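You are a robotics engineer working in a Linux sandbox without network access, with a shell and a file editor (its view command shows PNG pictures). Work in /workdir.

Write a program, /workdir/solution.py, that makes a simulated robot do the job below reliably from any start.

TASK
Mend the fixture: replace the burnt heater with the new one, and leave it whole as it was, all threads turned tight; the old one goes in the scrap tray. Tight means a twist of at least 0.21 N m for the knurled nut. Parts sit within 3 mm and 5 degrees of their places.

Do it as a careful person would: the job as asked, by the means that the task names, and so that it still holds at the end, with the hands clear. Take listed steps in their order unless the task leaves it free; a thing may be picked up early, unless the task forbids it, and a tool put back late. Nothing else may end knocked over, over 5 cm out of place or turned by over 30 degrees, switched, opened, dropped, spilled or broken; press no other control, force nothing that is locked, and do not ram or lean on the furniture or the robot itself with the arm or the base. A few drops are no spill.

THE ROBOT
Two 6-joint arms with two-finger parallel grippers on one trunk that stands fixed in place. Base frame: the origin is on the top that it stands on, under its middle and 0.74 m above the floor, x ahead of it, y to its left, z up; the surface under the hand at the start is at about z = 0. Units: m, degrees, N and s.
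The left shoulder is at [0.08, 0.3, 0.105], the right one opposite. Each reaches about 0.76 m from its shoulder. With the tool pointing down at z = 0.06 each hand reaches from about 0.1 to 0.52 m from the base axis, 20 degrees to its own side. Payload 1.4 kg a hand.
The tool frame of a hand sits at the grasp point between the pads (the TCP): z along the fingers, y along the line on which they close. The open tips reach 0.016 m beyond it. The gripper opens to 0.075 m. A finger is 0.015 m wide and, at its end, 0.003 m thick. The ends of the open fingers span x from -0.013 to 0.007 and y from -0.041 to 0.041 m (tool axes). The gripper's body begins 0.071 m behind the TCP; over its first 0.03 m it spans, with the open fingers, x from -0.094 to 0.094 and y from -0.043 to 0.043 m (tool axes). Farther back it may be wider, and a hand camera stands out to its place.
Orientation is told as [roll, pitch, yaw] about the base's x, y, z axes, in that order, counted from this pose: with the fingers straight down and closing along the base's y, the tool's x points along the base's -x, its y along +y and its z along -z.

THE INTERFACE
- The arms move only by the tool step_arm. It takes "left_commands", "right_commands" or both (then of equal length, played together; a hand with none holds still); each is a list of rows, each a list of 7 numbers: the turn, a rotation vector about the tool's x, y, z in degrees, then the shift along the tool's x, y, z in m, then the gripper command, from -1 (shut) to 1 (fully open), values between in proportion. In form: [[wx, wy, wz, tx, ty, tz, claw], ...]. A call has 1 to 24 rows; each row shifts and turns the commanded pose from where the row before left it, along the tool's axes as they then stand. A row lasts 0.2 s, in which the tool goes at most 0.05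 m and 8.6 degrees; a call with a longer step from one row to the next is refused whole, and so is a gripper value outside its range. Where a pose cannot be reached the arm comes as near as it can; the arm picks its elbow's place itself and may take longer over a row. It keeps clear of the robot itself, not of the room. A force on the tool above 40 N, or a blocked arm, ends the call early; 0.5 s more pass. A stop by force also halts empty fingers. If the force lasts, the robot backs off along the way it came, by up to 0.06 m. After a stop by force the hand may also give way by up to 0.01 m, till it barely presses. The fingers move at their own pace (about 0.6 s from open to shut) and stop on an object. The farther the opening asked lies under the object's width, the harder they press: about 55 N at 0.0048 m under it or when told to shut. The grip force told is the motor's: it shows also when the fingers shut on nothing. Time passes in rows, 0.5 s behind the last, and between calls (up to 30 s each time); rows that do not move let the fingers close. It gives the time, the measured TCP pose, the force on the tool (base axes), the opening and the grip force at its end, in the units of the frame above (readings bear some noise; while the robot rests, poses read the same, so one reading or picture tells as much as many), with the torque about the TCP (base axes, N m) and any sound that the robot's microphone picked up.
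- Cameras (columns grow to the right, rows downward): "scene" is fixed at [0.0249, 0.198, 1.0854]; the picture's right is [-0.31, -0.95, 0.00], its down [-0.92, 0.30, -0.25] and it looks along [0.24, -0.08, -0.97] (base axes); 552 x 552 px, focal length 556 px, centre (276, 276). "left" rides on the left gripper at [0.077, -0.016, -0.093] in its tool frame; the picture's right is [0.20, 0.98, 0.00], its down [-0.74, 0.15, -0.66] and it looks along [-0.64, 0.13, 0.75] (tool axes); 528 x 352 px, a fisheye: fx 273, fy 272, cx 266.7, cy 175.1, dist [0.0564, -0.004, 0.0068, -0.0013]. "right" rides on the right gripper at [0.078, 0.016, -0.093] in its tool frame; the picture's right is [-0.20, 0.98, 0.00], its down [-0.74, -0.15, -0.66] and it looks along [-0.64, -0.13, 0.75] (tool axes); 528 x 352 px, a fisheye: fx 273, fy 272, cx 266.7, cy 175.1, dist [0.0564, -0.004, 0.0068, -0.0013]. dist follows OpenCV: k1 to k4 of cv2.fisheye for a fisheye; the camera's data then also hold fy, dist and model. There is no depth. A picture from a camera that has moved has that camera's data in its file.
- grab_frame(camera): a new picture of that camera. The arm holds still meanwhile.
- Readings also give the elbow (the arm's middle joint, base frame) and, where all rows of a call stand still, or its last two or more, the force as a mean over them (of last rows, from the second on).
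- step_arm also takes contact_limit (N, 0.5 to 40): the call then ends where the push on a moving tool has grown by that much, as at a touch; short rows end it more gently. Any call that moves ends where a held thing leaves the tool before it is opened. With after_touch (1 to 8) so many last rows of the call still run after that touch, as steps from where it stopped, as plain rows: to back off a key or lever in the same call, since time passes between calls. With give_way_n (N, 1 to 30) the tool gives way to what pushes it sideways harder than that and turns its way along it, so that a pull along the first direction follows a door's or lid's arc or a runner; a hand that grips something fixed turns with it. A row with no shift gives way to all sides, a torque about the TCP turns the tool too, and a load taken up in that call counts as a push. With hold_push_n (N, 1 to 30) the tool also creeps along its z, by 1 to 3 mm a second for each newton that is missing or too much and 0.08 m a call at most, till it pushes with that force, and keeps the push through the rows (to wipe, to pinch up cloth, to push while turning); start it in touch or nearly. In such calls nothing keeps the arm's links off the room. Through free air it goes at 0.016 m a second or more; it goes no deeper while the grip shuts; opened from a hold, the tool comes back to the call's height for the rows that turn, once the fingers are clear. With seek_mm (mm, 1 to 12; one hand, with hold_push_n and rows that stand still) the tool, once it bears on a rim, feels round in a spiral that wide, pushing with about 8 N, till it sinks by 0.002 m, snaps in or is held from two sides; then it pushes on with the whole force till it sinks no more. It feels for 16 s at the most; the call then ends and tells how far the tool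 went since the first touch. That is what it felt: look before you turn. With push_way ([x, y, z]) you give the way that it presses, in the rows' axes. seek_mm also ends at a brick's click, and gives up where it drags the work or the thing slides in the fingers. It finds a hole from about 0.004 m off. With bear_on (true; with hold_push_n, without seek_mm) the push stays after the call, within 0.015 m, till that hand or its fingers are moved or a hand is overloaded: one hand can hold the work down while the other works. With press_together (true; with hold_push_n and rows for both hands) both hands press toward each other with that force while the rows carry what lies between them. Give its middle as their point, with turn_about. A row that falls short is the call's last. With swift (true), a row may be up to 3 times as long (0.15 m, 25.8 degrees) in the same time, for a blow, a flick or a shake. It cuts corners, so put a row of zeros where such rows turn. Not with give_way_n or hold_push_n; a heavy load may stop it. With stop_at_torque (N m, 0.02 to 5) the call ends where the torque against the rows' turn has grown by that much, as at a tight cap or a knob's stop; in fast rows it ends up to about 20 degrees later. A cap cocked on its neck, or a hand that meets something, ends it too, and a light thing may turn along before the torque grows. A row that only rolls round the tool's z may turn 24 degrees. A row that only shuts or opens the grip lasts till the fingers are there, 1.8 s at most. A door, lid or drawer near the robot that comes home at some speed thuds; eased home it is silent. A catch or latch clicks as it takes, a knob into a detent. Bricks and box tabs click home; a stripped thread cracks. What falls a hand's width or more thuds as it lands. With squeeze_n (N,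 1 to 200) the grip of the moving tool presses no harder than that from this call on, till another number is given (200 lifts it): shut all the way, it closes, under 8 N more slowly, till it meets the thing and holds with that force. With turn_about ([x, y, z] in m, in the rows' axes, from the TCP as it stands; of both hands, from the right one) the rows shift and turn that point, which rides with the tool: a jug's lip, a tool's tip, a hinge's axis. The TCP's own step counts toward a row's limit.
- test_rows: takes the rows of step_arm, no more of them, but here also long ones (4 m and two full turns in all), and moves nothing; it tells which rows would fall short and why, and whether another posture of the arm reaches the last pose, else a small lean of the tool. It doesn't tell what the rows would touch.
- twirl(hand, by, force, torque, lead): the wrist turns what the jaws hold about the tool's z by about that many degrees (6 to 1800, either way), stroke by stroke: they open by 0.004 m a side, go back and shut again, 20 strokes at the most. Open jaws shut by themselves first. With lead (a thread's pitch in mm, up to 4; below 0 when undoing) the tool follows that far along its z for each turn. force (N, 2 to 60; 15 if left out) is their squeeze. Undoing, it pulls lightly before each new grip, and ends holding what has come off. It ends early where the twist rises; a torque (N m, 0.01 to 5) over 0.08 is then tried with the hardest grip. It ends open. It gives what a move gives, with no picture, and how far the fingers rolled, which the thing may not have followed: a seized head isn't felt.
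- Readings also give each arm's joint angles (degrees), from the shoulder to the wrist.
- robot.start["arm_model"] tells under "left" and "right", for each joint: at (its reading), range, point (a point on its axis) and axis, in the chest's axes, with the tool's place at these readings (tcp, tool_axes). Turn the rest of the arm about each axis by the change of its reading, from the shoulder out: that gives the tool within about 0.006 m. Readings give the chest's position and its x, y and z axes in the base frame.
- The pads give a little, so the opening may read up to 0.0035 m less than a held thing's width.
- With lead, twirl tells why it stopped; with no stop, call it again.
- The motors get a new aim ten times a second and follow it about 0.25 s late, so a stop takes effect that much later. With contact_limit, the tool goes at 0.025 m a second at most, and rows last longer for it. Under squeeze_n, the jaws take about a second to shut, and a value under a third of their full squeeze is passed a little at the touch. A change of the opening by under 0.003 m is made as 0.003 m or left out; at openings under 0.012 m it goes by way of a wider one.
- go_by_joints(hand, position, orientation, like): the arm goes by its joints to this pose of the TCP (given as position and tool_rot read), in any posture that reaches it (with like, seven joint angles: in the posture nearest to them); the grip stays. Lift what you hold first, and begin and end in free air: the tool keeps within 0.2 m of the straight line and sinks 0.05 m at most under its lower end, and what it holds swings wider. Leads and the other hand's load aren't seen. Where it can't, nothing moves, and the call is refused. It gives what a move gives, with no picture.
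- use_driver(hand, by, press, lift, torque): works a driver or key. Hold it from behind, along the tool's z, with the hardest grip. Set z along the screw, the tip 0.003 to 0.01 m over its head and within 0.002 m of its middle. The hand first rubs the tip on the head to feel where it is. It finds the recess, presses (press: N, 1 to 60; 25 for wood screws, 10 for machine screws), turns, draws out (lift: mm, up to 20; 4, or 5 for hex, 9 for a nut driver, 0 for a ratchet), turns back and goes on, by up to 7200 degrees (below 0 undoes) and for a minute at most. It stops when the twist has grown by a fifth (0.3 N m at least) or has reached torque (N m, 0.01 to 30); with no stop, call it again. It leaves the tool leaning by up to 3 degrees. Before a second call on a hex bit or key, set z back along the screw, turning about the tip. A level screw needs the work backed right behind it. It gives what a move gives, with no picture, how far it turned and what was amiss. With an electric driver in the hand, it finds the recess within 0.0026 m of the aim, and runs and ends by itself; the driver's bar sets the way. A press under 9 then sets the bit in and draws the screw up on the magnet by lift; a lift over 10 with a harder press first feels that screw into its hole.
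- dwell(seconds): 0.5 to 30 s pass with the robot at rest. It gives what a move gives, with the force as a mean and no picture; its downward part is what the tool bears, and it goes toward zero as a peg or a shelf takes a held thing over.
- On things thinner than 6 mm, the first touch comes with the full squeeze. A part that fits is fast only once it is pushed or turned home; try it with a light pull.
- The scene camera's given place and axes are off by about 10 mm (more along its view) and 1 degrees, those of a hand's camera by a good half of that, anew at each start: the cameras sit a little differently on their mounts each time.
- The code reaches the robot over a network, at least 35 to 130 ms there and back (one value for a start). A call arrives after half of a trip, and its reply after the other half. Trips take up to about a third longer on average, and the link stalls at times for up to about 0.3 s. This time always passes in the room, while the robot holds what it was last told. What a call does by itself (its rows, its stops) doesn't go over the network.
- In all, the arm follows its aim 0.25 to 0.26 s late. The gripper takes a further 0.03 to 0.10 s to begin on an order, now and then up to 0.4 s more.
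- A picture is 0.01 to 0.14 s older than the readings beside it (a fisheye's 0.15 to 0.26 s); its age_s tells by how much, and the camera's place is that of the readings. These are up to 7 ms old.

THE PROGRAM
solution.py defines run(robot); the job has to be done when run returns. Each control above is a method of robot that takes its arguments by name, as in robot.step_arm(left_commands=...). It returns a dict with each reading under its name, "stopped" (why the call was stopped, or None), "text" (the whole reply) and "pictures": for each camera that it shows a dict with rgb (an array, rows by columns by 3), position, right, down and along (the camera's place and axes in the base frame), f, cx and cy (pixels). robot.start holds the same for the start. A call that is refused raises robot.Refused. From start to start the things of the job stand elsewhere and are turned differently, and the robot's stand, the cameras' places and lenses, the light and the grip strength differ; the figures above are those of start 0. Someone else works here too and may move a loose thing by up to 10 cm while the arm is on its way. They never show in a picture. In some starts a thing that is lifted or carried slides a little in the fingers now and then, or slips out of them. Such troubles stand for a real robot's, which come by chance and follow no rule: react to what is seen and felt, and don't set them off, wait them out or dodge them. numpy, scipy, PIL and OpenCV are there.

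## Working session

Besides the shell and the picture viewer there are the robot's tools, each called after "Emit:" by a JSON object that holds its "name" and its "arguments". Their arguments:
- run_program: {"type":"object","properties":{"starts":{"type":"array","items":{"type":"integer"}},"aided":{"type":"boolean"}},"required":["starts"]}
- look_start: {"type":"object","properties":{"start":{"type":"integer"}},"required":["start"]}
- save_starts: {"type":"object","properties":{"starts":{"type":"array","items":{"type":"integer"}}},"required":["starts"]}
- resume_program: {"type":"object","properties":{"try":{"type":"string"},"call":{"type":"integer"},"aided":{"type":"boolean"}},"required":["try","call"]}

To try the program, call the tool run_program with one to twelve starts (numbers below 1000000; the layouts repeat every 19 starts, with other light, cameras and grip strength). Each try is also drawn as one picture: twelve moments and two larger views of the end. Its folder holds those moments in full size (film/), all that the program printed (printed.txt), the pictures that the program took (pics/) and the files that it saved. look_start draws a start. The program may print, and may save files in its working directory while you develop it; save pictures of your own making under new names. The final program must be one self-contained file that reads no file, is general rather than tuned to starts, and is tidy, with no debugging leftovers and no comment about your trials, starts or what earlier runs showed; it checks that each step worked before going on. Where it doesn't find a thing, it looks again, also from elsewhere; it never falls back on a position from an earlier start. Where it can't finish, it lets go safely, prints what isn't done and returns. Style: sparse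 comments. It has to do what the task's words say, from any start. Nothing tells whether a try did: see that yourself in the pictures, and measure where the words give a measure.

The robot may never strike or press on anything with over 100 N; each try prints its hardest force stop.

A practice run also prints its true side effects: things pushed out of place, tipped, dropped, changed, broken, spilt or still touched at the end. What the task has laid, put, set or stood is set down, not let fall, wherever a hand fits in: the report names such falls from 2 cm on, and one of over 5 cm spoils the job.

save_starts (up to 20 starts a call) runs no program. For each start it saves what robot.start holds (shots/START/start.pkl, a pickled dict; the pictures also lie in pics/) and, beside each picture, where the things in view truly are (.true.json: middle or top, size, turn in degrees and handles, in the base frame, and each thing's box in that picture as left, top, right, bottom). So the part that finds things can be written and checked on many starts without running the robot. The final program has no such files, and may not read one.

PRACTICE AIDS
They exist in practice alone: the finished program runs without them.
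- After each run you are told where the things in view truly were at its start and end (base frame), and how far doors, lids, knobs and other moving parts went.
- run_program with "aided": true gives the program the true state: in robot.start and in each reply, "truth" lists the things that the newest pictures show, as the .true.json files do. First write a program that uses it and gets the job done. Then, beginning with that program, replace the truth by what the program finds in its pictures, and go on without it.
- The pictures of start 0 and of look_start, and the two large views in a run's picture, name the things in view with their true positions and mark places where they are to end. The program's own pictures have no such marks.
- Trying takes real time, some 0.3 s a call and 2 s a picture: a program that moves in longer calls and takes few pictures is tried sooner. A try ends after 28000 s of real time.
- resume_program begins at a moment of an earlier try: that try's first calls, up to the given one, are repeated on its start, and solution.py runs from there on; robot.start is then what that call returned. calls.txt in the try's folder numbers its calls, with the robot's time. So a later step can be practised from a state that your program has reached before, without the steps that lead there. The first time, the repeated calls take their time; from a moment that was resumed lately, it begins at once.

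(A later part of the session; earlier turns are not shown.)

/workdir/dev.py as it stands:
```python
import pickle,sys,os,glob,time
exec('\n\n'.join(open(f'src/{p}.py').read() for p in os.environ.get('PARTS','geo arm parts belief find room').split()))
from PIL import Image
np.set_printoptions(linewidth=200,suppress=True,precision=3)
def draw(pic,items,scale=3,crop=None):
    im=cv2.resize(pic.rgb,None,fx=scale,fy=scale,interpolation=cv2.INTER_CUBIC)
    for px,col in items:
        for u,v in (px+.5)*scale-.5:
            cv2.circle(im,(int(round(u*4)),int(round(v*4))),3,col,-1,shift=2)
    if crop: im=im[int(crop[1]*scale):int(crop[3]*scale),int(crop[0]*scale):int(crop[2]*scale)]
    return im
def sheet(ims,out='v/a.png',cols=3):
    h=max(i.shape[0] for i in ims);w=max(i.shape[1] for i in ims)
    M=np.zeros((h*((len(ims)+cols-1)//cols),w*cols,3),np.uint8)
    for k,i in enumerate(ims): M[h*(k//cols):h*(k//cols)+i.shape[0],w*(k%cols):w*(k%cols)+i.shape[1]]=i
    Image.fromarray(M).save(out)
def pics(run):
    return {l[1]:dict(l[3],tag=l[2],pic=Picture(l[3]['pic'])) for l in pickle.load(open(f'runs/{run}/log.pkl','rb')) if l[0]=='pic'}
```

```bash
cd /workdir && cat src/job.py src/main.py devtop.py build.py
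```

```text
# Handling parts

NEAR = 0.03


class Handler(Cell):
    def reaches(self, arm, place, height):
        bearing, distance, z, _ = arm.polar(place)
        return distance < REACH and arm.lean(arm.upright(bearing, distance, z + height, 45 * DEG)) < 1.5 * DEG

    def server(self, part):
        """The arm that works at a part's seat."""
        main, seat = self.nearest(self.fixture.pose), self.fixture.pose @ part.seat
        return main if main.polar(seat)[1] < 0.39 else self.nearest(seat)

    def plan_grasp(self, arm, part):
        """The part's pose in the tool's frame for the easiest grasp; long parts are best taken as before."""
        place = self.pose_of(part)
        self.chart(self.fixture if part in self.seated else part)
        scores = []
        for twist in np.arange(0, 2 * np.pi - 0.01, part.period or 15 * DEG):
            hold = inv(pose(UP * part.grasp, yaw=twist) @ FLIP)
            tool = place @ inv(hold)
            score = self.room.ease(arm, tool[None, :3, 3], yaw_of(tool), part.size[1] + 0.02)[0]
            if part.hold is not None and part.period > np.pi / 2 and norm(turn_of(inv(hold) @ part.hold)) < 1:
                score += 0.015
            scores.append((score - 0.01 * (arm.lean(raised(tool, NEAR)) / DEG - 1).clip(0) if score > -np.inf else score, hold))
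        score, hold = max(scores, key=lambda item: item[0])
        if score == -np.inf:
            raise Trouble(f"the {part.name} is out of reach")
        return hold

    def approach(self, arm, part):
        """Brings the open fingers round a part, and tells how they will hold it."""
        def goal():
            return self.pose_of(part) @ inv(hold)

        if not arm.ready:
            self.sight_in(arm)
        hold = self.plan_grasp(arm, part)
        arm.opening = WIDEST
        self.travel(arm, goal())
        self.sight(arm, part)
        arm.move(raised(goal(), NEAR))
        self.sight(arm, part)
        arm.grip(part.size[1] + 0.017)
        arm.settle(raised(goal(), NEAR), MM)
        arm.move(goal(), 0.008)
        self.sight(arm, part)
        arm.settle(goal(), 0.7 * MM)
        return hold

    def close(self, arm, part):
        arm.grip(0)
        if not arm.holds(part):
            raise Mishap(f"the fingers missed the {part.name}")

    def lift(self, arm, part, hold):
        """Takes a gripped part off its seat or the table."""
        entry = part.entry if part in self.seated else 0
        (self.seated if part in self.seated else self.standing).remove(part)
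        arm.load, part.hold = part, hold
        arm.move(raised(arm.tool(), entry + 0.012), 0.005, free=False)
        arm.move(raised(arm.tool(), 0.01), 0.005)
        self.look(arm)

    def take(self, arm, part):
        hold = self.approach(arm, part)
        self.close(arm, part)
        arm.relax()
        self.lift(arm, part, pose(apply(inv(arm.tool()), self.pose_of(part)[:3, 3]) * [1, 0, 1], hold[:3, :3]))

    def fetch(self, arm, part):
        """Gets a part into this hand, by way of the table if only the other one reaches it."""
        for _ in range(4):
            if arm.load is part:
                return
            if self.other(arm).load is part:
                self.park(self.other(arm), True)
            elif part in self.seated:
                self.take(self.server(part), part)
            else:
                self.take(arm if self.reaches(arm, part.pose, part.grasp + NEAR) else self.nearest(part.pose), part)
        raise Mishap(f"the {part.name} doesn't get to the {arm.name} hand")

    def let_go(self, arm, place=None):
        part = arm.load
        arm.relax()
        arm.load = None
        if place is None:
            self.seated.append(part)
        else:
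            self.stand(part, place)
        arm.grip(part.size[1] + 0.015)
        arm.move(raised(arm.tool(), NEAR), 0.008)
        arm.grip(WIDEST)

    def set_down(self, arm, place):
        """Lowers the load till it stands at a place."""
        part = arm.load
        self.travel(arm, place @ inv(part.hold))
        arm.move(raised(place @ inv(part.hold), NEAR))
        self.look(arm)
        goal = place @ inv(part.hold)
        arm.move(raised(goal, 0.008), 0.008)
        arm.settle(raised(goal, 0.008), 1.5 * MM)
        for depth in np.arange(4, 17, 3) * MM:
            arm.move(raised(goal, -depth), 0.004, free=False)
            if arm.tool()[2, 3] > goal[2, 3] - depth + 2.5 * MM:
                break
        landed = arm.tool() @ part.hold
        if landed[2, 3] > place[2, 3] + 0.008:
            self.room.block(place[:3, 3])
            raise Mishap(f"something lies under the {part.name}")
        self.let_go(arm, pose([*landed[:2, 3], place[2, 3]], yaw=yaw_of(landed)))
        self.sight(arm, part)

    def park(self, arm, shared=False):
        part = arm.load
        self.review()
        self.chart()
        for tool in self.room.spots(arm, part, self.other(arm), shared):
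            if arm.lean(raised(tool, NEAR)) < DEG:
                twist = yaw_of(FLIP @ part.hold)
                return self.set_down(arm, pose([*tool[:2, 3], 0], yaw=yaw_of(tool) + twist))
        raise Trouble(f"there is no room to put the {part.name} down")

    def insert(self, arm):
        """Lowers the load into its seat, or a nut onto its stud."""
        part = arm.load
        twists = np.arange(0, 2 * np.pi - 0.01, part.period or 15 * DEG)
        rolls = [arm.polar(self.fixture.pose @ part.seat @ pose(yaw=twist) @ inv(part.hold))[3] for twist in twists]
        if part in self.nuts:
            twist = twists[np.argmin(np.abs(np.array(rolls) - 95 * DEG))]
        else:
            twist = 0 if part.period > np.pi / 2 and abs(rolls[0]) < 108 * DEG else twists[np.argmin(np.abs(rolls))]
        part.sits = part.seat = part.seat @ pose(yaw=twist)

        def goal(height):
            return raised(self.fixture.pose @ part.seat @ inv(part.hold), height)

        def height():
            return (inv(self.fixture.pose @ part.seat) @ arm.tool() @ part.hold)[2, 3]

        weight = (1, 1, 0.3, 0.02, 0.02, 0.02 + 0.3 * part.size[0])
        self.travel(arm, goal(0))
        self.look(arm)
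        for _ in range(4):
            arm.move(goal(part.entry + 0.014), 0.012)
            self.look(arm)
            arm.move(goal(part.entry + 0.004), 0.005)
            arm.settle(goal(part.entry + 0.004), weight=weight)
            self.look(arm)
            arm.settle(goal(part.entry + 0.004), weight=weight)
            arm.move(goal(part.entry - 0.006), 0.003, free=False)
            for radius in (1.2 * MM, 2.2 * MM):
                if height() < part.entry - 0.002:
                    break
                angles = np.linspace(0, 2 * np.pi, 11)
                ring = [pose([radius * np.cos(a), radius * np.sin(a), 0]) @ goal(part.entry - 0.006) for a in angles]
                arm.follow(arm.trace([*ring, goal(part.entry - 0.006)]), free=False)
            if height() < part.entry - 0.002:
                if part in self.nuts:
                    return
                arm.move(goal(-0.004), 0.003, free=False)
                if height() < 0.002:
                    return
            arm.move(goal(part.entry + 0.008), 0.004, free=False)
        raise Mishap(f"the {part.name} doesn't go in")

    def recover(self):
        """Gets the working hand clear after a mishap, and finds what it has lost."""
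        for arm in self.arms:
            if arm.out:
                arm.grip(0 if arm.load else max(arm.opening, arm.gap + 0.015))
                lost = arm.load if arm.load and not arm.holds(arm.load) else None
                if lost:
                    fall = arm.tool() @ lost.hold
                    arm.load = None
                    self.stand(lost, pose([*fall[:2, 3], 0], yaw=yaw_of(fall)), 40, 30)
                self.rise(arm)
                if lost:
                    arm.grip(WIDEST)
                    self.hunt([lost], 0.3)


# The job

LEAD = 1.25 * MM / (2 * np.pi)
THREAD = 7.4 * MM
STROKE = 114 * DEG
TIGHT = 0.4


class Job(Handler):
    def over(self, nut):
        return raised(self.pose_of(nut), nut.grasp)

    def regrip(self, arm, nut, roll, look):
        """Takes a new hold on a nut at one end of the wrist's stroke; tells the wrist's own friction."""
        arm.grip(nut.size[1] + 0.015)
        arm.roll(self.over(nut), roll)
        friction = abs(arm.twist)
        if look:
            self.sight(arm, nut)
        arm.settle(arm.upright(*arm.polar(self.over(nut))[:3], roll), 1.2 * MM)
        self.close(arm, nut)
        return friction

    def spin(self, arm, nut, roll, bias):
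        """Turns the gripped nut, following its thread with a light pull or push."""
        start = arm.polar(arm.tool())[3]
        arm.roll(raised(self.over(nut), bias), roll, (roll - start) * LEAD, free=False)
        nut.sits = raised(nut.sits, (arm.polar(arm.tool())[3] - start) * LEAD)

    def caught(self, arm):
        """Tells by a light pull whether the gripped nut is on its thread; if so, the pull is let go."""
        aim, z = arm.aim, arm.tool()[2, 3]
        arm.move(raised(arm.tool(), 0.008), 0.004, free=False)
        if arm.tool()[2, 3] - z > 0.004:
            return False
        arm.send([aim])
        return True

    def unscrew(self, arm, nut):
        self.approach(arm, nut)
        for stroke in range(20):
            self.regrip(arm, nut, -STROKE, stroke % 3 == 0)
            hold = pose(UP * (arm.tool()[2, 3] - nut.sits[2, 3])) @ FLIP
            self.spin(arm, nut, STROKE, 0)
            nut.sits = raised(nut.seat, min(nut.rise(), THREAD))
            if nut.rise() > THREAD / 2 and not self.caught(arm):
                return self.lift(arm, nut, hold)
        raise Trouble("a nut doesn't come off")

    def start_thread(self, arm, nut):
        self.insert(arm)
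        nut.sits = raised(nut.seat, THREAD)
        start = arm.polar(arm.tool())[3]
        arm.roll(at_height(self.fixture.pose @ nut.seat, arm.tool()[2, 3] - 0.003), -STROKE, -MM, free=False)
        if not self.caught(arm):
            raise Mishap("the nut's thread hasn't caught")
        nut.sits = raised(nut.seat, THREAD - (start + STROKE) * LEAD)
        self.let_go(arm)

    def run_down(self, arm, nut):
        """Turns a nut till it is tight. The bar rocks on the heat sink, so the first one only goes to its place."""
        alone = any(other not in self.seated for other in self.nuts)
        self.approach(arm, nut)
        for stroke in range(18):
            friction, roll = self.regrip(arm, nut, STROKE, stroke % 3 == 0), STROKE
            while roll > 5 * DEG - STROKE:
                slack = nut.rise() if alone else sum(other.rise() for other in self.nuts) - 0.6 * MM
                roll = max(roll - max(slack / LEAD, 15 * DEG), -STROKE)
                self.spin(arm, nut, roll, -MM if slack > 0.5 * MM else 0)
                if arm.twist > friction + TIGHT or nut.rise() < (0.1 * MM if alone else -3 * MM):
                    tight = arm.twist > friction + TIGHT
                    arm.relax()
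                    arm.grip(nut.size[1] + 0.015)
                    arm.move(raised(arm.tool(), NEAR), 0.008)
                    return tight or alone
        return False

    def take_off(self, part):
        arm = self.server(part)
        if part in self.seated:
            (self.unscrew if part in self.nuts else self.take)(arm, part)
        if arm.load:
            self.park(arm)

    def scrapped(self, part):
        return part in self.standing and (np.abs(apply(inv(self.tray.pose), part.pose[:3, 3])) < self.tray.size / 2 - 0.015)[:2].all()

    def scrap(self, part):
        arm = self.server(part)
        if not self.reaches(arm, self.tray.pose, part.grasp + 2 * NEAR):
            arm = self.nearest(self.tray.pose)
        if not self.scrapped(part):
            self.fetch(arm, part)
            self.travel(arm, arm.upright(*arm.polar(self.tray.pose)[:3], 0))
            self.sight(arm, self.tray)
            options = [raised(self.tray.pose, TRAY_FLOOR) @ pose(yaw=k * np.pi / 2) for k in range(4)]
            self.set_down(arm, min(options, key=lambda option: abs(arm.polar(option @ inv(part.hold))[3])))
        self.travel(arm, arm.upright(*arm.polar(self.tray.pose)[:3], 0))
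        self.sight(arm, self.tray)
        self.sight(arm, part)
        if not self.scrapped(part):
            raise Mishap(f"the {part.name} isn't in the tray")

    def confirm(self, arm, part):
        sits = self.check_seat(arm, part)
        if sits is None:
            raise Mishap(f"the {part.name} doesn't show in its seat")
        expected, part.sits = part.sits, sits
        if not part.in_place():
            raise Mishap(f"the {part.name} doesn't sit right")
        part.sits = expected

    def put_in(self, part):
        arm = self.server(part)
        if part not in self.seated or not part.in_place():
            self.fetch(arm, part)
            self.insert(arm)
            self.let_go(arm)
        self.confirm(arm, part)

    def screw_on(self, nut):
        arm = self.server(nut)
        if nut not in self.seated:
            self.fetch(arm, nut)
            self.start_thread(arm, nut)
        if not self.run_down(arm, nut):
            raise Trouble("a nut doesn't get tight")
        if nut.rise() > 3 * MM:
            self.unscrew(arm, nut)
            raise Mishap("the nut jams on its thread")
        self.confirm(arm, nut)

    def steps(self):
        return [
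            ("find the things", self.survey),
            *((f"take off the {part.name}", self.take_off, part) for part in (*self.nuts, self.bar, self.sink)),
            ("scrap the burnt heater", self.scrap, self.old),
            *((f"put in the {part.name}", self.put_in, part) for part in (self.new, self.sink, self.bar)),
            *(("screw on a nut", self.screw_on, nut) for nut in self.nuts),
            ("tighten the first nut", self.screw_on, self.nuts[0]),
            ("clear the hands", self.retire),
        ]

    def retire(self):
        for arm in self.arms:
            if arm.load:
                self.park(arm)
            self.withdraw(arm)

    def persist(self, action, *parts):
        for attempt in range(8):
            try:
                if attempt:
                    self.recover()
                return action(*parts)
            except Mishap as mishap:
                print("Trying again:", mishap)
        raise Trouble("too many mishaps")
def run(robot):
    job = Job(robot)
    steps = job.steps()
    try:
        while steps:
            job.persist(*steps[0][1:])
            steps.pop(0)
        print("The fixture is mended.")
    except (Trouble, robot.Refused) as trouble:
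        print(f"Stopped: {trouble}. Not done: {', '.join(step[0] for step in steps)}.")
        try:
            job.recover()
            job.persist(job.retire)
        except (Mishap, Trouble, robot.Refused) as trouble:
            print(f"The hands aren't clear: {trouble}.")
import pickle, time, sys, base64, zlib, io, traceback
np.set_printoptions(linewidth=200, suppress=True, precision=1)
LOG = []
TRACE = open('trace.txt', 'w', buffering=1)
_print = print
def print(*a, **k):
    _print(*a, **k, file=TRACE)
    if str(a[0]).startswith(('Trying', '  !', '  ~', 'Stopped', 'calls')): _print(*a, **k)
class Spy:
    def __init__(s, robot):
        s.r = robot; s.n = 0; s.start = robot.start; s.Refused = robot.Refused; s.last = robot.start; s.truth = robot.start.get('truth')
    def __getattr__(s, k):
        if k.startswith('__'): raise AttributeError(k)
        f = getattr(s.r, k)
        def g(**kw):
            out = f(**kw); s.n += 1
            if 't' in out: s.last = out
            LOG.append(('call', s.n, k, kw, {a: b for a, b in out.items() if a != 'pictures'}))
            if k == 'grab_frame':
                s.pic = out['pictures'][kw['camera']]; s.truth = out.get('truth')
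                LOG.append(('raw', s.n, kw['camera'], s.pic))
            if out.get('stopped') or 'out of reach' in out['text']: print('  !', s.n, k, out.get('stopped'), [l[:200] for l in out['text'].split('\n') if 'reach' in l])
            for l in out['text'].split('\n'):
                if 'sound' in l or 'heard' in l: print('  ~', s.n, l[:200])
            return out
        return g
CLASSES = {c.__name__: c for c in (Shape, Arm, Thing, Overview, Belief, Room, Job)}
class Out(pickle.Pickler):
    def persistent_id(s, o):
        if isinstance(o, Spy): return 'robot'
        if isinstance(o, type) and CLASSES.get(o.__name__) is o: return o.__name__
    def reducer_override(s, o):
        if CLASSES.get(type(o).__name__) is type(o): return object.__new__, (type(o),), {k: (None if k == 'distances' else v) for k, v in o.__dict__.items()}
        return NotImplemented
class In(pickle.Unpickler):
    def persistent_load(s, i): return R if i == 'robot' else CLASSES[i]
def checkpoint(job, name, extra=None):
    b = io.BytesIO(); Out(b).dump((job, R.n, name, extra)); open(f'ck_{name}_{R.n}.bin', 'wb').write(zlib.compress(b.getvalue()))
def traced(cls, name, show):
    f = getattr(cls, name)
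    def g(*a, **k):
        before = show(*a, **k)
        if before is not None and not hasattr(before, 'send'): print(R.n, '%.0fs' % R.last['t'], before); return f(*a, **k)
        if before is None: return f(*a, **k)
        next(before); out = f(*a, **k)
        try: before.send(out)
        except StopIteration: pass
        return out
    setattr(cls, name, g)
FITS = []
_match = match
def match(*a):
    f = _match(*a); FITS.append(f); del FITS[:-3]; return f
def rel(job, eye, thing): return inv(thing.pose) @ (eye.tool() if eye in job.arms else eye.camera())
def s_observe(job, eye, picture, thing):
    before = rel(job, eye, thing); seen = yield
    f = FITS[-1]; after = rel(job, eye, thing)
    print('   ', R.n, eye.name[0], thing.name, 'seen' if seen else 'NOT SEEN', '%.2f/%d' % (f.found, f.length), 'd', (after - before)[:3, 3] / MM, turn_of(after @ inv(before)) / DEG, 'at', after[:3, 3] / MM)
    LOG.append(('fit', R.n, thing.name, dict(view=f.view, info=f.info, found=f.found, camera=eye.camera(), pose=thing.pose, seated=[(p.name, p.sits) for p in job.seated], gap=getattr(eye, 'gap', 0), mount=getattr(eye, 'mount', None), q=getattr(eye, 'q', None), load=eye.load and (eye.load.name, eye.load.hold), truth=R.truth)))
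def s_discover(job, eye, picture, thing, radius):
    ok = yield
    print('   ', R.n, eye.name[0], 'search', thing.name, (thing.pose[:2, 3] / MM, round(yaw_of(thing.pose) / DEG)) if ok else 'NONE')
def s_hold(job, arm, picture):
    before = arm.load.hold; f = yield
    h = arm.load.hold
    print('   ', R.n, 'hold %.2f/%d' % (f.found, f.length), h[:3, 3] / MM, turn_of(h @ inv(before)) / DEG)
    LOG.append(('hold', R.n, arm.load.name, dict(view=f.view, found=f.found, gap=arm.gap, mount=arm.mount)))
def s_seat(job, arm, part):
    s = yield
    print('   ', R.n, 'SEAT', part.name, ['%.2f/%d' % (f.found, f.length) for f in FITS[-2:]], None if s is None else nudge_of(inv(part.seat) @ s) / np.r_[[MM] * 3, [DEG] * 3], 'expected rise %.1f' % (part.rise() / MM), [(t['centre'], t['yaw'], t['tilt']) for t in R.truth or [] if part.name in t['name']])
    if s is not None: LOG.append(('hold', R.n, part.name, dict(view=inv(arm.camera()) @ job.fixture.pose @ s, found=0, gap=arm.gap, mount=arm.mount)))
def s_mount(arm):
    ok = yield
    print('   ', R.n, 'mount', ok, '%.2f' % FITS[-1].found, nudge_of(arm.mount @ inv(arm.told_mount)) / np.r_[[MM] * 3, [DEG] * 3])
def s_move(arm, goal, step=0.025, **o):
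    yield
    if o.get('free') is False: print('   ', R.n, 'contact move err', (arm.tool() - goal)[:3, 3] / MM, turn_of(arm.tool() @ inv(goal)) / DEG, 'z %.1f' % (arm.tool()[2, 3] / MM))
def s_settle(arm, goal, *a, **o):
    n = R.n; yield
    print('   ', R.n, 'settled in', R.n - n, (arm.tool() - goal)[:3, 3] / MM, turn_of(arm.tool() @ inv(goal)) / DEG)
def s_roll(arm, place, roll, *a, **o):
    yield
    if o.get('free') is False: print('   ', R.n, 'rolled to %.1f' % (arm.polar(arm.tool())[3] / DEG), 'lag %.2f' % ((arm.aim - arm.motor)[5] / DEG), (arm.tool() - place)[:3, 3] / MM, 'Tz', R.last[arm.name + '_torque'][2], 'gap', arm.gap)
traced(Cell, 'observe', s_observe); traced(Cell, 'discover', s_discover); traced(Cell, 'check_hold', s_hold); traced(Arm, 'find_mount', s_mount)
traced(Cell, 'check_seat', s_seat); traced(Arm, 'move', s_move); traced(Arm, 'settle', s_settle); traced(Arm, 'roll', s_roll)
traced(Job, 'unscrew', lambda j, a, p: f'UNSCREW {a.name}'); traced(Job, 'run_down', lambda j, a, p: f'RUN DOWN {a.name} {p.rise()/MM:.1f}')
traced(Job, 'take', lambda j, a, p: f'TAKE {p.name} {a.name}')
traced(Job, 'set_down', lambda j, a, p: f'SET DOWN {a.load.name} {p[:3,3]/MM} {yaw_of(p)/DEG:.0f}')
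traced(Job, 'insert', lambda j, a: f'INSERT {a.load.name}')
traced(Job, 'let_go', lambda j, a, *r: f'LET GO {a.load.name}')
def run(robot):
    global R
    R = Spy(robot); t0 = time.time()
    try:
        if RESUME: job, R.n, name, extra = In(io.BytesIO(zlib.decompress(base64.b64decode(RESUME)))).load()
        else: job, name = Job(R), None
        work(job, name)
    except Exception as e: traceback.print_exc(file=TRACE); print('Stopped', repr(e))
    finally:
        print('calls', R.n, 'sim', R.last['t'], 'real %.0f' % (time.time() - t0))
        pickle.dump(LOG, open('log.pkl', 'wb'))
def work(job, name):
    for i, step in list(enumerate(job.steps()))[int(name or 0):]:
        checkpoint(job, str(i)); print('STEP', i, step[0])
        job.persist(*step[1:])
"""build.py [--resume RUN STEP] files... : dev build; build.py --final"""
import sys,base64,zlib
parts='geo arm parts belief find room cell job'.split()
src='\n\n'.join(open(f'src/{p}.py').read() for p in parts)
args=sys.argv[1:]
if args[:1]==['--final']: src+='\n\n'+open('src/main.py').read();args=[]
elif args[:1]==['--resume']:
    import glob
    f=glob.glob(f'runs/{args[1]}/ck_{args[2]}_*.bin')[0];print('resume at call',f.split('_')[-1][:-4])
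    src+='\n\nRESUME=%r\n'%base64.b64encode(open(f,'rb').read()).decode();args=args[3:]
else: src+='\n\nRESUME=None\n'
for f in args: src+='\n\n'+open(f).read()
open('solution.py','w').write(src)
```

```bash
cd /workdir && sed -n 1,40p src/arm.py; cat src/belief.py src/find.py src/room.py
```

```text
# Arms

TRAVEL = 0.16
WIDEST = 0.075
LIMIT_MARGIN = 1.7 * DEG
FRICTION = np.array([0.3, 0.2, 0.92, 0.68, 0.7, 0.52]) * DEG
SAG = np.array([0, -0.17, -0.15, 0, 0, 0]) * DEG
BACKLASH = np.array([0.18, 0.05, 0.04, 0.1, 0.13, 0.09]) * DEG
JERK = 0.12 * DEG
SUBSETS = [list(s) for n in range(1, 7) for s in itertools.combinations(range(6), n)]


def fingers(gap, eye_y):
    """The fingers' outline and bulk in the tool's frame, for a camera at that y."""
    shape = prism(oblong(76, 130, -31), -120, -57, "")
    for side in (-1, 1):
        def spot(x, y, z):
            return [x, side * (y + gap / MM / 2), z]

        near = [1, 0, 0]
        edges = line(spot(5.6, 3.2, 14.7), spot(5.6, 7.4, -9.2), near, near) + line(spot(5.6, 8.5, -12.4), spot(5.6, 22.9, -47.3), near, near)
        if gap / 2 - side * eye_y > 0.012:
            edges += line(spot(-9.8, -0.2, 11.9), spot(-44.6, 1.8, -27.4), near, near) + line(spot(4.9, 0.3, 16.4), spot(-7.2, -0.3, 14.2), near, near)
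        shape += Shape(edges)
        slices = [[spot(x, y, z) for x in (5.6, far) for y in (0, out)] for z, far, out in ((16, -8, 3), (-10.5, -29, 7.7), (-49, -63, 23.7), (-90, -63, 25))]
        shape += hull(slices[0] + slices[1]) + hull(slices[1] + slices[2] + slices[3])
    return shape


class Arm:
    """Moves one arm in joint space, making up for its friction and for the errors of its readings."""

    def __init__(self, robot, side):
        start = robot.start
        model = start["arm_model"][side]
        chest = pose(start["chest position"], np.transpose(start["chest axes"]))
        self.robot, self.name = robot, side
        self.used = [i for i, axis in enumerate(model["axis"]) if norm(axis) > 0.5]
        self.zero = np.array(model["at"])[self.used] * DEG
        self.low, self.high = np.array(model["range"])[self.used].T * DEG + [[LIMIT_MARGIN], [-LIMIT_MARGIN]]
# What is where

DRIFT_SPREAD = np.array([0.12, 0.12, 0.15, 0.2, 0.2, 0.2]) * DEG
ARM_SPREAD = np.r_[np.array([2, 1.5, 2, 2.5, 2.5, 2.5]) * DEG, DRIFT_SPREAD, np.array([6, 6, 3]) * MM, np.array([1.5, 1.5, 0.1]) * DEG, [1.5 * MM] * 3]
SCENE_SPREAD = np.r_[np.array([12, 12, 18]) * MM, [1.2 * DEG] * 3]
PLAY = np.array([0.1, 0.03, 0.05, 0.1, 0.15, 0.15]) * DEG


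class Overview:
    name, load = "scene", None

    def __init__(self, robot):
        self.robot, self.pose = robot, Picture(robot.start["pictures"]["scene"]).pose

    def camera(self):
        return self.pose

    def sway(self, point):
        return rigid_sway(point - self.pose[:3, 3])

    def correct(self, change):
        self.pose = pose(self.pose[:3, 3] + change[:3], turn(change[3:]) @ self.pose[:3, :3])

    def grab(self):
        return Picture(self.robot.grab_frame(camera="scene")["pictures"]["scene"])


class Belief:
    """A Kalman filter over the errors of the cameras' poses and the places of resting things."""

    def __init__(self):
        self.slots, self.cov = {}, np.zeros((0, 0))

    def reset(self, owner, spreads):
        if owner not in self.slots:
            self.slots[owner] = len(self.cov) + np.arange(len(spreads))
            self.cov = np.pad(self.cov, (0, len(spreads)))
        slot = self.slots[owner]
        self.cov[slot, :] = self.cov[:, slot] = 0
        self.cov[slot, slot] = np.square(spreads)

    def doubt(self, thing, shift, angle):
        slot = self.slots[thing]
        self.cov[slot, slot] += np.square([shift * MM, shift * MM, angle * DEG])

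    def age(self, arm):
        """Lets go of what was known of an arm's passing errors as it moves."""
        slot, keep = self.slots[arm][6:12], np.exp(-norm(arm.moved) / (60 * DEG))
        self.cov[slot, :] *= keep
        self.cov[:, slot] *= keep
        self.cov[slot, slot] += (1 - keep**2) * DRIFT_SPREAD**2 + PLAY**2 * np.minimum(arm.moved / (0.3 * DEG), 1)
        arm.drift, arm.moved = arm.drift * keep, np.zeros(6)

    def expect(self, eye, thing):
        """The thing's pose in the camera's frame, its covariance, and how it hangs on the unknowns."""
        H = np.zeros((6, len(self.cov)))
        H[:, self.slots[eye]] = -np.kron(np.eye(2), thing.pose[:3, :3].T) @ eye.sway(thing.pose[:3, 3])
        H[[0, 1, 5], self.slots[thing]] = 1
        return inv(eye.camera()) @ thing.pose, H @ self.cov @ H.T + spread(0.2, 0.1), H

    def update(self, eye, thing, fit):
        total = np.zeros(len(self.cov))
        for _ in range(3):
            guess, slack, H = self.expect(eye, thing)
            gain = self.cov @ H.T @ np.linalg.inv(slack)
            change = gain @ (nudge_of(inv(guess) @ fit.view) + H @ total) - total
            total += change
            for owner, slot in self.slots.items():
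                owner.correct(change[slot])
        self.cov -= gain @ (slack - np.linalg.inv(np.linalg.inv(slack) + fit.info)) @ gain.T
        self.cov = (self.cov + self.cov.T) / 2
# Finding things


def likeness(picture, thing, fit):
    """How far a fit looks like the thing standing on the table, from 0 to 1."""
    face = picture.shows(thing.colour, apply(fit.view, thing.face)).mean()
    body = np.zeros(picture.size[::-1], np.uint8)
    pixels = picture.project(apply(fit.view, thing.shape.points))
    cv2.fillConvexPoly(body, cv2.convexHull(np.rint(pixels).astype(np.int32)), 1)
    near, far = (cv2.dilate(body, np.ones((n, n), np.uint8)) for n in (5, 11))
    table = (picture.colours["table"] | picture.colours["red"])[far > near].mean() if (far > near).any() else 0
    return fit.found * min(1, face / 0.7) * min(1, 0.2 + table / 0.6) * min(1, fit.length / 12)


def search(picture, camera, thing, shape, screen, spots):
    """The best (likeness, pose, fit) for a thing at any of the spots."""
    back = inv(camera)
    spots = spots[picture.shows(thing.colour, apply(back, spots + UP * thing.face[0, 2]))]
    rim = np.flatnonzero(shape.face_a[:, 2] > 0.9)
    rim = rim[shape.points[rim, 2] > 0.7 * thing.face[0, 2]]
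    rim = rim[:: max(1, len(rim) // 40)]
    scores, places = [np.zeros(0)], [np.zeros((0, 4))]
    for yaw in np.arange(0, thing.period + 0.001, min(30 * DEG, 0.012 / thing.size[0])):
        R = turn(UP * yaw).T
        share = picture.shows(thing.colour, apply(back, spots[:, None] + thing.face @ R)).mean(1)
        likely = spots[share > 0.45]
        points = apply(back, likely[:, None] + shape.points[rim] @ R)
        scores.append(picture.support(points, shape.steps[rim] @ R @ camera[:3, :3], 3 if picture.dist is None else 9) + 0.3 * share[share > 0.45])
        places.append(np.c_[likely, np.full(len(likely), yaw)])
    scores, places = np.concatenate(scores), np.concatenate(places)
    tilt = 1.2 if picture.dist is None else 3
    slack = np.diag(np.square([4 * MM, 4 * MM, 3 * MM, tilt * DEG, tilt * DEG, min(8 * DEG, 0.007 / thing.size[0])]))
    best = (0, None, None)
    for _ in range(10):
        if not len(scores):
            break
        place = places[scores.argmax()]
        fit = match([(picture, shape, screen)], back @ pose(place[:3], yaw=place[3]), slack)
        found = camera @ fit.view
        best = max(best, (likeness(picture, thing, fit), pose([*found[:2, 3], 0], yaw=yaw_of(found)), fit), key=lambda x: x[0])
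        others = norm(places[:, :3] - place[:3], axis=1) > 0.6 * thing.size[1]
        scores, places = scores[others], places[others]
    return best
# Where there is room

CELL, CORNER, CELLS = 0.005, np.array([-0.1, -0.85]), np.array([160, 340])
LEVELS = np.array([0, 12, 25, 40, 60, 85, 115, 150, 200]) * MM
AMPLE = 0.025
REACH = 0.425


def cell_of(points):
    at = np.clip(np.rint((points[..., :2] - CORNER) / CELL).astype(int), 0, CELLS - 1)
    return at[..., 0], at[..., 1]


def underside(gap):
    """Points on the lower side of the hand, in the tool's frame."""
    points = [*lattice(np.linspace(-94, 100, 9), [-45, 0, 45], [-71]), *lattice([-69, -30, 7], [-65, 65], [-57])]
    for z, far, out in ((16, -8, 3), (3, -18, 5), (-10, -29, 8), (-30, -46, 16), (-49, -63, 24)):
        points += [*lattice(np.linspace(far, 6, 3), np.array([-1, 1]) * (gap / MM / 2 + out), [z])]
    return np.array(points) * MM


class Room:
    """How high anything may stand on each patch: no higher than the lowest line of sight to bare table."""

    def __init__(self):
        self.cells = np.c_[lattice(*map(np.arange, CELLS)) * CELL + CORNER, np.zeros(CELLS.prod())]
        self.top = np.ones(len(self.cells))
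        self.distances = None

    def carve(self, picture, camera):
        for level in LEVELS[LEVELS < camera[2, 3] - 0.04]:
            unsure = np.flatnonzero(self.top > level)
            self.top[unsure[picture.shows("bare", apply(inv(camera), self.cells[unsure] + UP * level))]] = level

    def block(self, place):
        self.top[norm(self.cells - place, axis=1) < 0.04] = 0.06

    def seen_bare(self, spots):
        return self.top.reshape(CELLS)[cell_of(spots)] == 0

    def chart(self, standing, ignored=()):
        """Works out the distances to obstacles; known things are given as (shape, pose)."""
        top, known, sky = self.top.copy(), np.zeros(len(self.top)), pose(-UP * 100)
        for shapes, counts in ((standing, 1), (ignored, 0)):
            for shape, T in shapes:
                near = np.flatnonzero(norm(self.cells[:, :2] - T[:2, 3], axis=1) < 0.17)
                rays = apply(sky, self.cells[near])
                top[near[shape.bulk(0.018).depth(sky @ T, rays) < 2]] = 0
                known[near] = np.maximum(known[near], counts * 100 * (1 - shape.bulk(0.002).depth(sky @ T, rays).clip(0, 1)))
        top = np.maximum(top, known).reshape(CELLS)
        self.distances = np.array([cv2.distanceTransform((top <= level).astype(np.uint8), cv2.DIST_L2, 5) for level in LEVELS]) * CELL - CELL / 2

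    def clearance(self, points):
        """The least sideways distance of each set of points from anything that reaches up to them."""
        level = np.searchsorted(LEVELS, points[..., 2] - 0.006).clip(1) - 1
        return self.distances[(level, *cell_of(points))].min(-1)

    def ease(self, arm, places, yaw, gap):
        """How easily the upright hand works at each place, in metres of spare room."""
        offset = places[:, :2] - arm.base
        distance, bearing = norm(offset, axis=1), np.arctan2(offset[:, 1], offset[:, 0])
        roll = np.abs(wrap(yaw - bearing))
        room = self.clearance(places[:, None] + apply(pose(yaw=yaw) @ FLIP, underside(gap)))
        strain = 0.15 * (distance - 0.36).clip(0) + 0.4 * (0.21 - distance).clip(0) + 0.002 * roll**2 + 0.002 * bearing**4
        return np.where((roll < 108 * DEG) & (distance > 0.155) & (distance < 0.45), room.clip(max=AMPLE) - strain, -np.inf)

    def spots(self, arm, part, other, shared):
        """Tool poses that set the held part down in the clear, best first; shared ones suit the other arm too."""
        places = np.c_[lattice(np.arange(0.06, 0.5, 0.01), np.arange(-0.72, 0.72, 0.01)), np.full(44 * 144, part.grasp)]
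        for user in (arm, other) if shared else (arm,):
            places = places[norm(places[:, :2] - user.base, axis=1) < REACH - 0.012]
        foot = lattice(np.linspace(-0.5, 0.5, 9), [-0.5, 0, 0.5], [0]) * part.size - UP * part.grasp
        tall = self.clearance(places[:, None] + UP * 0.14) - 0.1
        cost = 0.02 * norm(places[:, :2] - arm.tool()[:2, 3], axis=1)
        if not shared:
            cost += 0.1 * (0.45 - norm(places[:, :2] - other.base, axis=1)).clip(0, 0.08)
        gap, yaws, scores = part.size[1] + 0.02, np.arange(24) * 15 * DEG, []
        for yaw in yaws:
            around = self.clearance(places[:, None] + foot @ turn(UP * yaw).T) - 0.02
            score = self.ease(arm, places, yaw, gap) + np.minimum(np.minimum(around, tall) - AMPLE, 0) - cost
            if shared:
                score += np.max([self.ease(other, places, yaw + k * part.period, gap) for k in range(4)], 0)
            scores.append(np.where(around > -0.012, score, -np.inf))
        scores = np.array(scores)
        for index in np.argsort(-scores, None)[:200]:
            which, where = np.unravel_index(index, scores.shape)
            if scores[which, where] > -np.inf:
                yield pose(places[where], yaw=yaws[which]) @ FLIP
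```

```bash
cd /workdir && cat tview.py tcalls.py tmoved.py; ls runs | tail -30; ls runs/016_start21 runs/016_start21/film
```

```text
import os
os.environ['PARTS']='geo arm parts belief find room cell'
exec(open('dev.py').read())
MAKE={'nut':lambda:make_nut(0),'load bar':make_bar,'heat sink':make_sink,'burnt heater':lambda:make_heater('b','dark'),'new heater':lambda:make_heater('n','copper'),'tray':make_tray,'fixture':make_fixture}
TH={k:f() for k,f in MAKE.items()}
def load(run):
    L=pickle.load(open(f'runs/{run}/log.pkl','rb'))
    return L,{e[1]:e for e in L if e[0]=='raw'}
def sight_of(e,raw):
    d=e[3];pic=Picture(raw[e[1]][3]);shape=TH[e[2]].shape;screen=Shape()
    if e[0]=='fit' and e[2]=='fixture':
        for n,s in d['seated']: shape=shape+TH[n].shape.moved(s)
    if d.get('mount') is not None:
        screen=fingers(d['gap'],d['mount'][1,3]).bulk(MM).moved(inv(d['mount']))
        if d.get('load'): screen=screen+TH[d['load'][0]].shape.bulk(2*MM).moved(inv(d['mount'])@d['load'][1])
    return pic,shape,screen
def overlay(sight,view,scale=2):
    pic,shape,screen=sight
    i=shape.showing(pic,view,screen)
    px,nm,w=pic.outline(apply(view,shape.points[i]),shape.steps[i]@view[:3,:3].T)
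    o,s=pic.edges_near(px,nm,2);f=(s*np.exp(-.5*o**2)).max(1)
    return draw(pic,[(px[f>.35],(0,255,0)),(px[f<=.35],(255,0,0))],scale)
if __name__=='__main__':
    ims=[]
    for a in sys.argv[1:]:
        run,call,name=a.split(':');L,raw=load(run)
        if name=='raw': ims.append(cv2.resize(raw[int(call)][3]['rgb'],None,fx=2,fy=2,interpolation=cv2.INTER_CUBIC));continue
        e=[e for e in L if e[0] in('fit','hold') and e[1]==int(call) and name in e[2]][-1]
        ims.append(overlay(sight_of(e,raw),e[3]['view']))
    sheet(ims,cols=2)
import pickle,sys,numpy as np
run,a,b=sys.argv[1],int(sys.argv[2]),int(sys.argv[3]);key=sys.argv[4] if len(sys.argv)>4 else None
L=pickle.load(open(f'runs/{run}/log.pkl','rb'))
for e in L:
    if e[0]=='call' and a<=e[1]<=b:
        r=e[4]
        if e[2]=='grab_frame': print(e[1],'pic',e[3]['camera'],[(t['name'],t.get('centre'),t['yaw'],t.get('tilt')) for t in r.get('truth',[]) if key and key in t['name']]);continue
        s='left' if 'left_commands' in e[3] else 'right'
        print(e[1],r['t'],s[0],len(e[3][s+'_commands']),'rows',r[s+'_position'],r[s+'_tool_rot'],'gap',r[s+'_finger_gap'],r[s+'_grasp_force'],'F',r[s+'_wrist_force'],(r['stopped'] or '')[:50],[l for l in r['text'].split('\n') if not l.startswith(('t:','left','right','chest','stopped'))] or '')
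import pickle,sys,numpy as np
for run in sys.argv[1:]:
    L=pickle.load(open(f'{run}/log.pkl','rb'));last={}
    for e in L:
        if e[0]=='call' and e[2]=='grab_frame':
            for t in e[4].get('truth',[]):
                if any(k in t['name'] for k in('leaflet','carton','spool','scrap tray')):
                    now=(t['centre'],t['yaw'])
                    if t['name'] in last and (np.abs(np.array(last[t['name']][1][0])-now[0]).max()>.0011 or abs(last[t['name']][1][1]-now[1])>1): print(run,t['name'],last[t['name']],'->',e[1],now)
                    last[t['name']]=(e[1],now)
005_start1
005_start5
006_start0
006_start13
006_start5
006_start8
007_start0
008_start0
009_start0
012_start0
012_start12
012_start18
012_start3
012_start5
012_start8
013_start3
014_start3
015_start3
016_start19
016_start20
016_start21
016_start23
016_start25
016_start26
016_start28
016_start29
016_start30
016_start32
016_start33
016_start34
runs/016_start21:
calls.txt
ck_0_0.bin
ck_10_596.bin
ck_11_709.bin
ck_12_735.bin
ck_1_17.bin
ck_2_114.bin
ck_3_207.bin
ck_4_236.bin
ck_5_266.bin
ck_6_355.bin
ck_7_392.bin
ck_8_433.bin
ck_9_495.bin
film
film.png
log.pkl
pics
printed.txt
solution.py
trace.txt

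runs/016_start21/film:
00_0s.png
01_44s.png
02_81s.png
03_131s.png
04_206s.png
05_321s.png
06_441s.png
07_589s.png
08_728s.png
09_897s.png
10_1048s.png
11_1246s.png
```

```bash
cd /workdir && awk '/STEP 5/,/STEP 6/' runs/016_start21/trace.txt | cut -c1-200; python3 tcalls.py 016_start21 320 340 tray | cut -c1-260
```

```text
STEP 5 scrap the burnt heater
266 478s TAKE burnt heater left
    269 l fixture seen 0.72/467 d [-0.1 -0.4  0.3] [-0.1  0.1 -0.1] at [  0.1   0.1 163.6]
    271 l fixture seen 0.69/701 d [-0.1 -0.2  0.1] [-0.   0.  -0.1] at [ 1.7 -1.  74.4]
    273 settled in 1 [ 0.2 -0.2 -0.3] [-0.3  0.2  0.1]
    275 l fixture seen 0.67/792 d [ 0.1 -0.  -0.3] [ 0. -0. -0.] at [ 1.3 -0.1 45.5]
    276 settled in 1 [-0.5 -0.1 -0.9] [-0.1  0.2 -0.1]
    279 contact move err [ 0.2 -0.4 -3.2] [0.1 0.2 0. ] z 61.9
    281 hold 0.48/80 [-0.8  0.  27.1] [-0.  -0.3 -0. ]
    281 l fixture seen 0.70/616 d [-0.3 -0.7 -0.7] [-0.1  0.1  0. ] at [-1.3 -0.7 69.6]
    282 s fixture seen 0.56/271 d [ 0.4 -0.2  0.1] [0. 0. 0.] at [-146.7  298.4 1031.1]
282 500s SET DOWN burnt heater [220. -70.   0.] 60
    286 hold 0.59/80 [-1.1  0.  27.2] [-0.  -0.4 -0.1]
    286 l fixture seen 0.73/311 d [ 0.1 -1.8 -1.2] [-0.  -0.   0.1] at [-171.7   75.5   55.8]
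    288 settled in 1 [-0.1  1.1 -0.8] [ 0.5 -0.2 -0. ]
    289 contact move err [-1.   0.4  3.5] [ 0.2  0.3 -0.2] z 26.7
289 513s LET GO burnt heater
    294 l fixture seen 0.72/296 d [-0.4  0.5 -0.8] [ 0.1  0.  -0. ] at [-171.6   78.6   62.5]
    294 l burnt heater seen 0.78/93 d [ 0.4 -0.2  0.1] [ 0.   0.  -0.3] at [ 0.1 -0.2 62.5]
294 518s TAKE burnt heater right
    306 mount True 0.86 [-6.   1.   4.1  0.1 -0.2  0.2]
    308 r fixture seen 0.55/366 d [ 7.1 10.4 -0.7] [-0.9 -1.9 -4.3] at [-109.9   80.3  158.7]
    310 r fixture seen 0.62/291 d [0.  1.2 0.5] [ 0.2  0.  -0.4] at [-118.3   71.7  161.4]
    312 r fixture seen 0.55/385 d [ 0.4 -0.4 -0.8] [-0.1  0.1  0.2] at [-116.8   73.8  159. ]
    314 r fixture seen 0.55/297 d [ 0.7 -0.9  0.5] [-0.2 -0.1 -0.3] at [-170.8   74.7  160.2]
    314 r burnt heater seen 0.77/50 d [-0.3 -0.2  0.4] [0.  0.1 0.2] at [  2.5  -3.4 160.5]
    316 r fixture seen 0.73/144 d [-0.3  0.2 -0.2] [0.1 0.2 0. ] at [-172.9   82.7   56.7]
    316 r burnt heater NOT SEEN 0.00/101 d [0. 0. 0.] [0. 0. 0.] at [-3.4  2.4 56.7]
    316 r search burnt heater (array([ 271. , -149.2]), 65)
Trying again: the burnt heater wasn't where expected
318 556s TAKE burnt heater right
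    320 r fixture seen 0.48/135 d [0.8 0.  0.5] [-0.2 -0.2 -0.1] at [-250.    30.2  159.6]
    320 r burnt heater seen 0.70/61 d [ 0.9 -0.3  0. ] [-0.   0.   1.3] at [  2.2   1.8 159.6]
    322 r fixture NOT SEEN 0.57/44 d [0. 0. 0.] [0. 0. 0.] at [-253.6   28.4   57.2]
    322 r burnt heater seen 0.55/101 d [-1.4  1.  -0.2] [0.1 0.1 0.3] at [-1.6 -0.4 57. ]
    324 settled in 1 [0.1 0.3 0.4] [ 0.7 -0.2  0.2]
    326 r fixture NOT SEEN 0.00/0 d [0. 0. 0.] [0. 0. 0.] at [-255.    31.1   33.3]
    326 r burnt heater seen 0.50/116 d [-0.7  0.5  0.2] [-0.   0.1  0.1] at [-4.3  1.4 33.5]
    330 settled in 4 [-4.  -3.6  2.7] [-1.1  0.6  0.1]
    333 contact move err [ 9.8  8.2 -9.8] [ 1.7 -2.1  0.1] z 27.6
    335 hold 0.56/87 [ 0.1 -0.1 27.4] [0.  2.1 0.1]
    335 r fixture NOT SEEN 0.78/18 d [0. 0. 0.] [0. 0. 0.] at [-237.6    8.7   28.2]
    338 hold 0.58/86 [-0.  -0.1 27.7] [ 0.  -0.   0.1]
    338 r fixture seen 0.65/240 d [ 0.   0.  -0.6] [-0.1  0.3  0.1] at [-253.2  -53.1  156.9]
    338 r tray NOT SEEN 0.20/98 d [0. 0. 0.] [0. 0. 0.] at [  1.5  -3.4 156.9]
    338 r search tray (array([ 371.1, -148.4]), 84)
Trying again: the tray wasn't where expected
    341 hold 0.61/86 [ 0.  -0.1 27.6] [0.  0.  0.1]
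    341 r fixture seen 0.64/198 d [ 0.2  0.2 -0.1] [ 0.1 -0.  -0. ] at [-252.3  -71.7  159.3]
    341 r tray seen 0.71/92 d [-0.1 -0.2  0.2] [-0.1  0.   0.2] at [  0.3  -0.7 159.5]
341 586s SET DOWN burnt heater [ 370.8 -148.2    4. ] -6
    344 hold 0.62/86 [-0.1 -0.1 27.6] [-0.  -0.2 -0. ]
    344 r fixture NOT SEEN 0.75/12 d [0. 0. 0.] [0. 0. 0.] at [-253.9  -71.2   62. ]
    345 settled in 0 [-0.3 -0.1 -0.1] [0.3 0.1 0.1]
    346 contact move err [-0.8 -1.1  5.9] [-0.1  0.2 -0. ] z 33.5
346 596s LET GO burnt heater
    351 r fixture NOT SEEN 0.82/14 d [0. 0. 0.] [0. 0. 0.] at [-252.4  -69.8   68.6]
    351 r burnt heater seen 0.76/99 d [ 1.  -0.3 -1.3] [ 0.1  0.4 -0.2] at [ 0.7  0.8 63.3]
    354 r fixture seen 0.65/186 d [-0.1 -0.3  0. ] [-0.1  0.1 -0.2] at [-254.3  -71.8  158.8]
    354 r tray seen 0.70/104 d [0.  0.2 0.9] [-0.2  0.1 -0.2] at [ -1.8  -1.  159.7]
    355 r fixture seen 0.65/186 d [ 0.   0.1 -0. ] [ 0.  0. -0.] at [-254.4  -71.5  159.6]
    355 r burnt heater seen 0.62/65 d [ 0.4  0.8 -0.1] [ 0.   0.  -0.6] at [  3.8  -0.1 155.6]
STEP 6 put in the new heater
320 pic right [('scrap tray', [0.35, -0.155, 0.014], -90.0, 0)]
321 560.3 r 8 rows [0.2765, -0.1582, 0.0557] [1.1, 2.3, 68.1] gap 0.0748 0.0 F [-0.4, 0.5, 2.4]  
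322 pic right [('scrap tray', [0.35, -0.155, 0.014], -90.0, 0)]
323 561.8 r 1 rows [0.2764, -0.1589, 0.0548] [1.0, 2.5, 68.1] gap 0.0487 0.1 F [0.5, 1.3, 1.8]  
324 563.1 r 4 rows [0.2766, -0.1558, 0.0572] [1.1, 1.0, 67.9] gap 0.0487 0.0 F [2.9, 4.3, -0.4]  
325 565.3 r 8 rows [0.2731, -0.1583, 0.0323] [1.2, 2.5, 68.0] gap 0.0487 0.0 F [-0.2, -0.8, 7.6]  
326 pic right [('scrap tray', [0.35, -0.155, 0.014], -90.0, 0)]
327 567.0 r 4 rows [0.2717, -0.1574, 0.0305] [1.5, 2.5, 67.7] gap 0.0485 0.1 F [-3.0, -3.4, 8.3]  
328 568.4 r 4 rows [0.2716, -0.1573, 0.0301] [1.6, 2.6, 67.8] gap 0.0485 0.1 F [-5.5, -2.8, 10.3]  
329 569.8 r 4 rows [0.2713, -0.1572, 0.0297] [1.6, 2.7, 67.9] gap 0.0485 0.0 F [-5.7, -3.8, 12.3]  
330 571.1 r 4 rows [0.2728, -0.1584, 0.0295] [1.0, 3.1, 68.3] gap 0.0485 0.1 F [-4.8, -2.2, 15.3]  
331 572.6 r 1 rows [0.2773, -0.1553, 0.024] [0.7, 2.5, 68.7] gap 0.0317 58.6 F [-3.2, -1.4, 10.6]  
332 573.8 r 3 rows [0.2774, -0.1549, 0.024] [0.8, 2.4, 68.7] gap 0.0317 59.2 F [-6.2, -4.2, 8.8]  
333 575.7 r 7 rows [0.2873, -0.1465, 0.0264] [-0.6, 0.0, 68.8] gap 0.0317 58.3 F [-3.5, -2.4, -3.2]  
334 577.7 r 7 rows [0.2956, -0.1396, 0.0265] [-1.7, -2.1, 68.8] gap 0.0317 58.8 F [-3.4, -2.5, -3.9]  
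335 pic right [('scrap tray', [0.365, -0.152, 0.014], -94.0, 0)]
336 580.6 r 9 rows [0.3019, -0.1363, 0.1482] [1.1, 0.4, 69.3] gap 0.0317 58.7 F [-7.0, -3.0, -6.7]  
337 583.0 r 9 rows [0.3571, -0.1586, 0.1541] [-0.4, -1.0, 31.7] gap 0.0317 58.5 F [-8.4, -4.0, -7.5]  
338 pic right [('scrap tray', [0.368, -0.151, 0.014], -96.0, 0)]
339 584.9 r 1 rows [0.3572, -0.1586, 0.1542] [-0.5, -1.0, 31.6] gap 0.0317 58.6 F [-9.0, -3.7, -7.2]  
340 586.3 r 4 rows [0.3755, -0.157, 0.1558] [0.4, -2.3, 29.9] gap 0.0317 58.4 F [-9.0, -3.4, -7.7]  
```

```bash
cd /workdir && python3 tview.py 016_start21:320:raw 016_start21:322:raw 016_start21:326:raw 016_start21:335:raw
```

```text
(no output)
```

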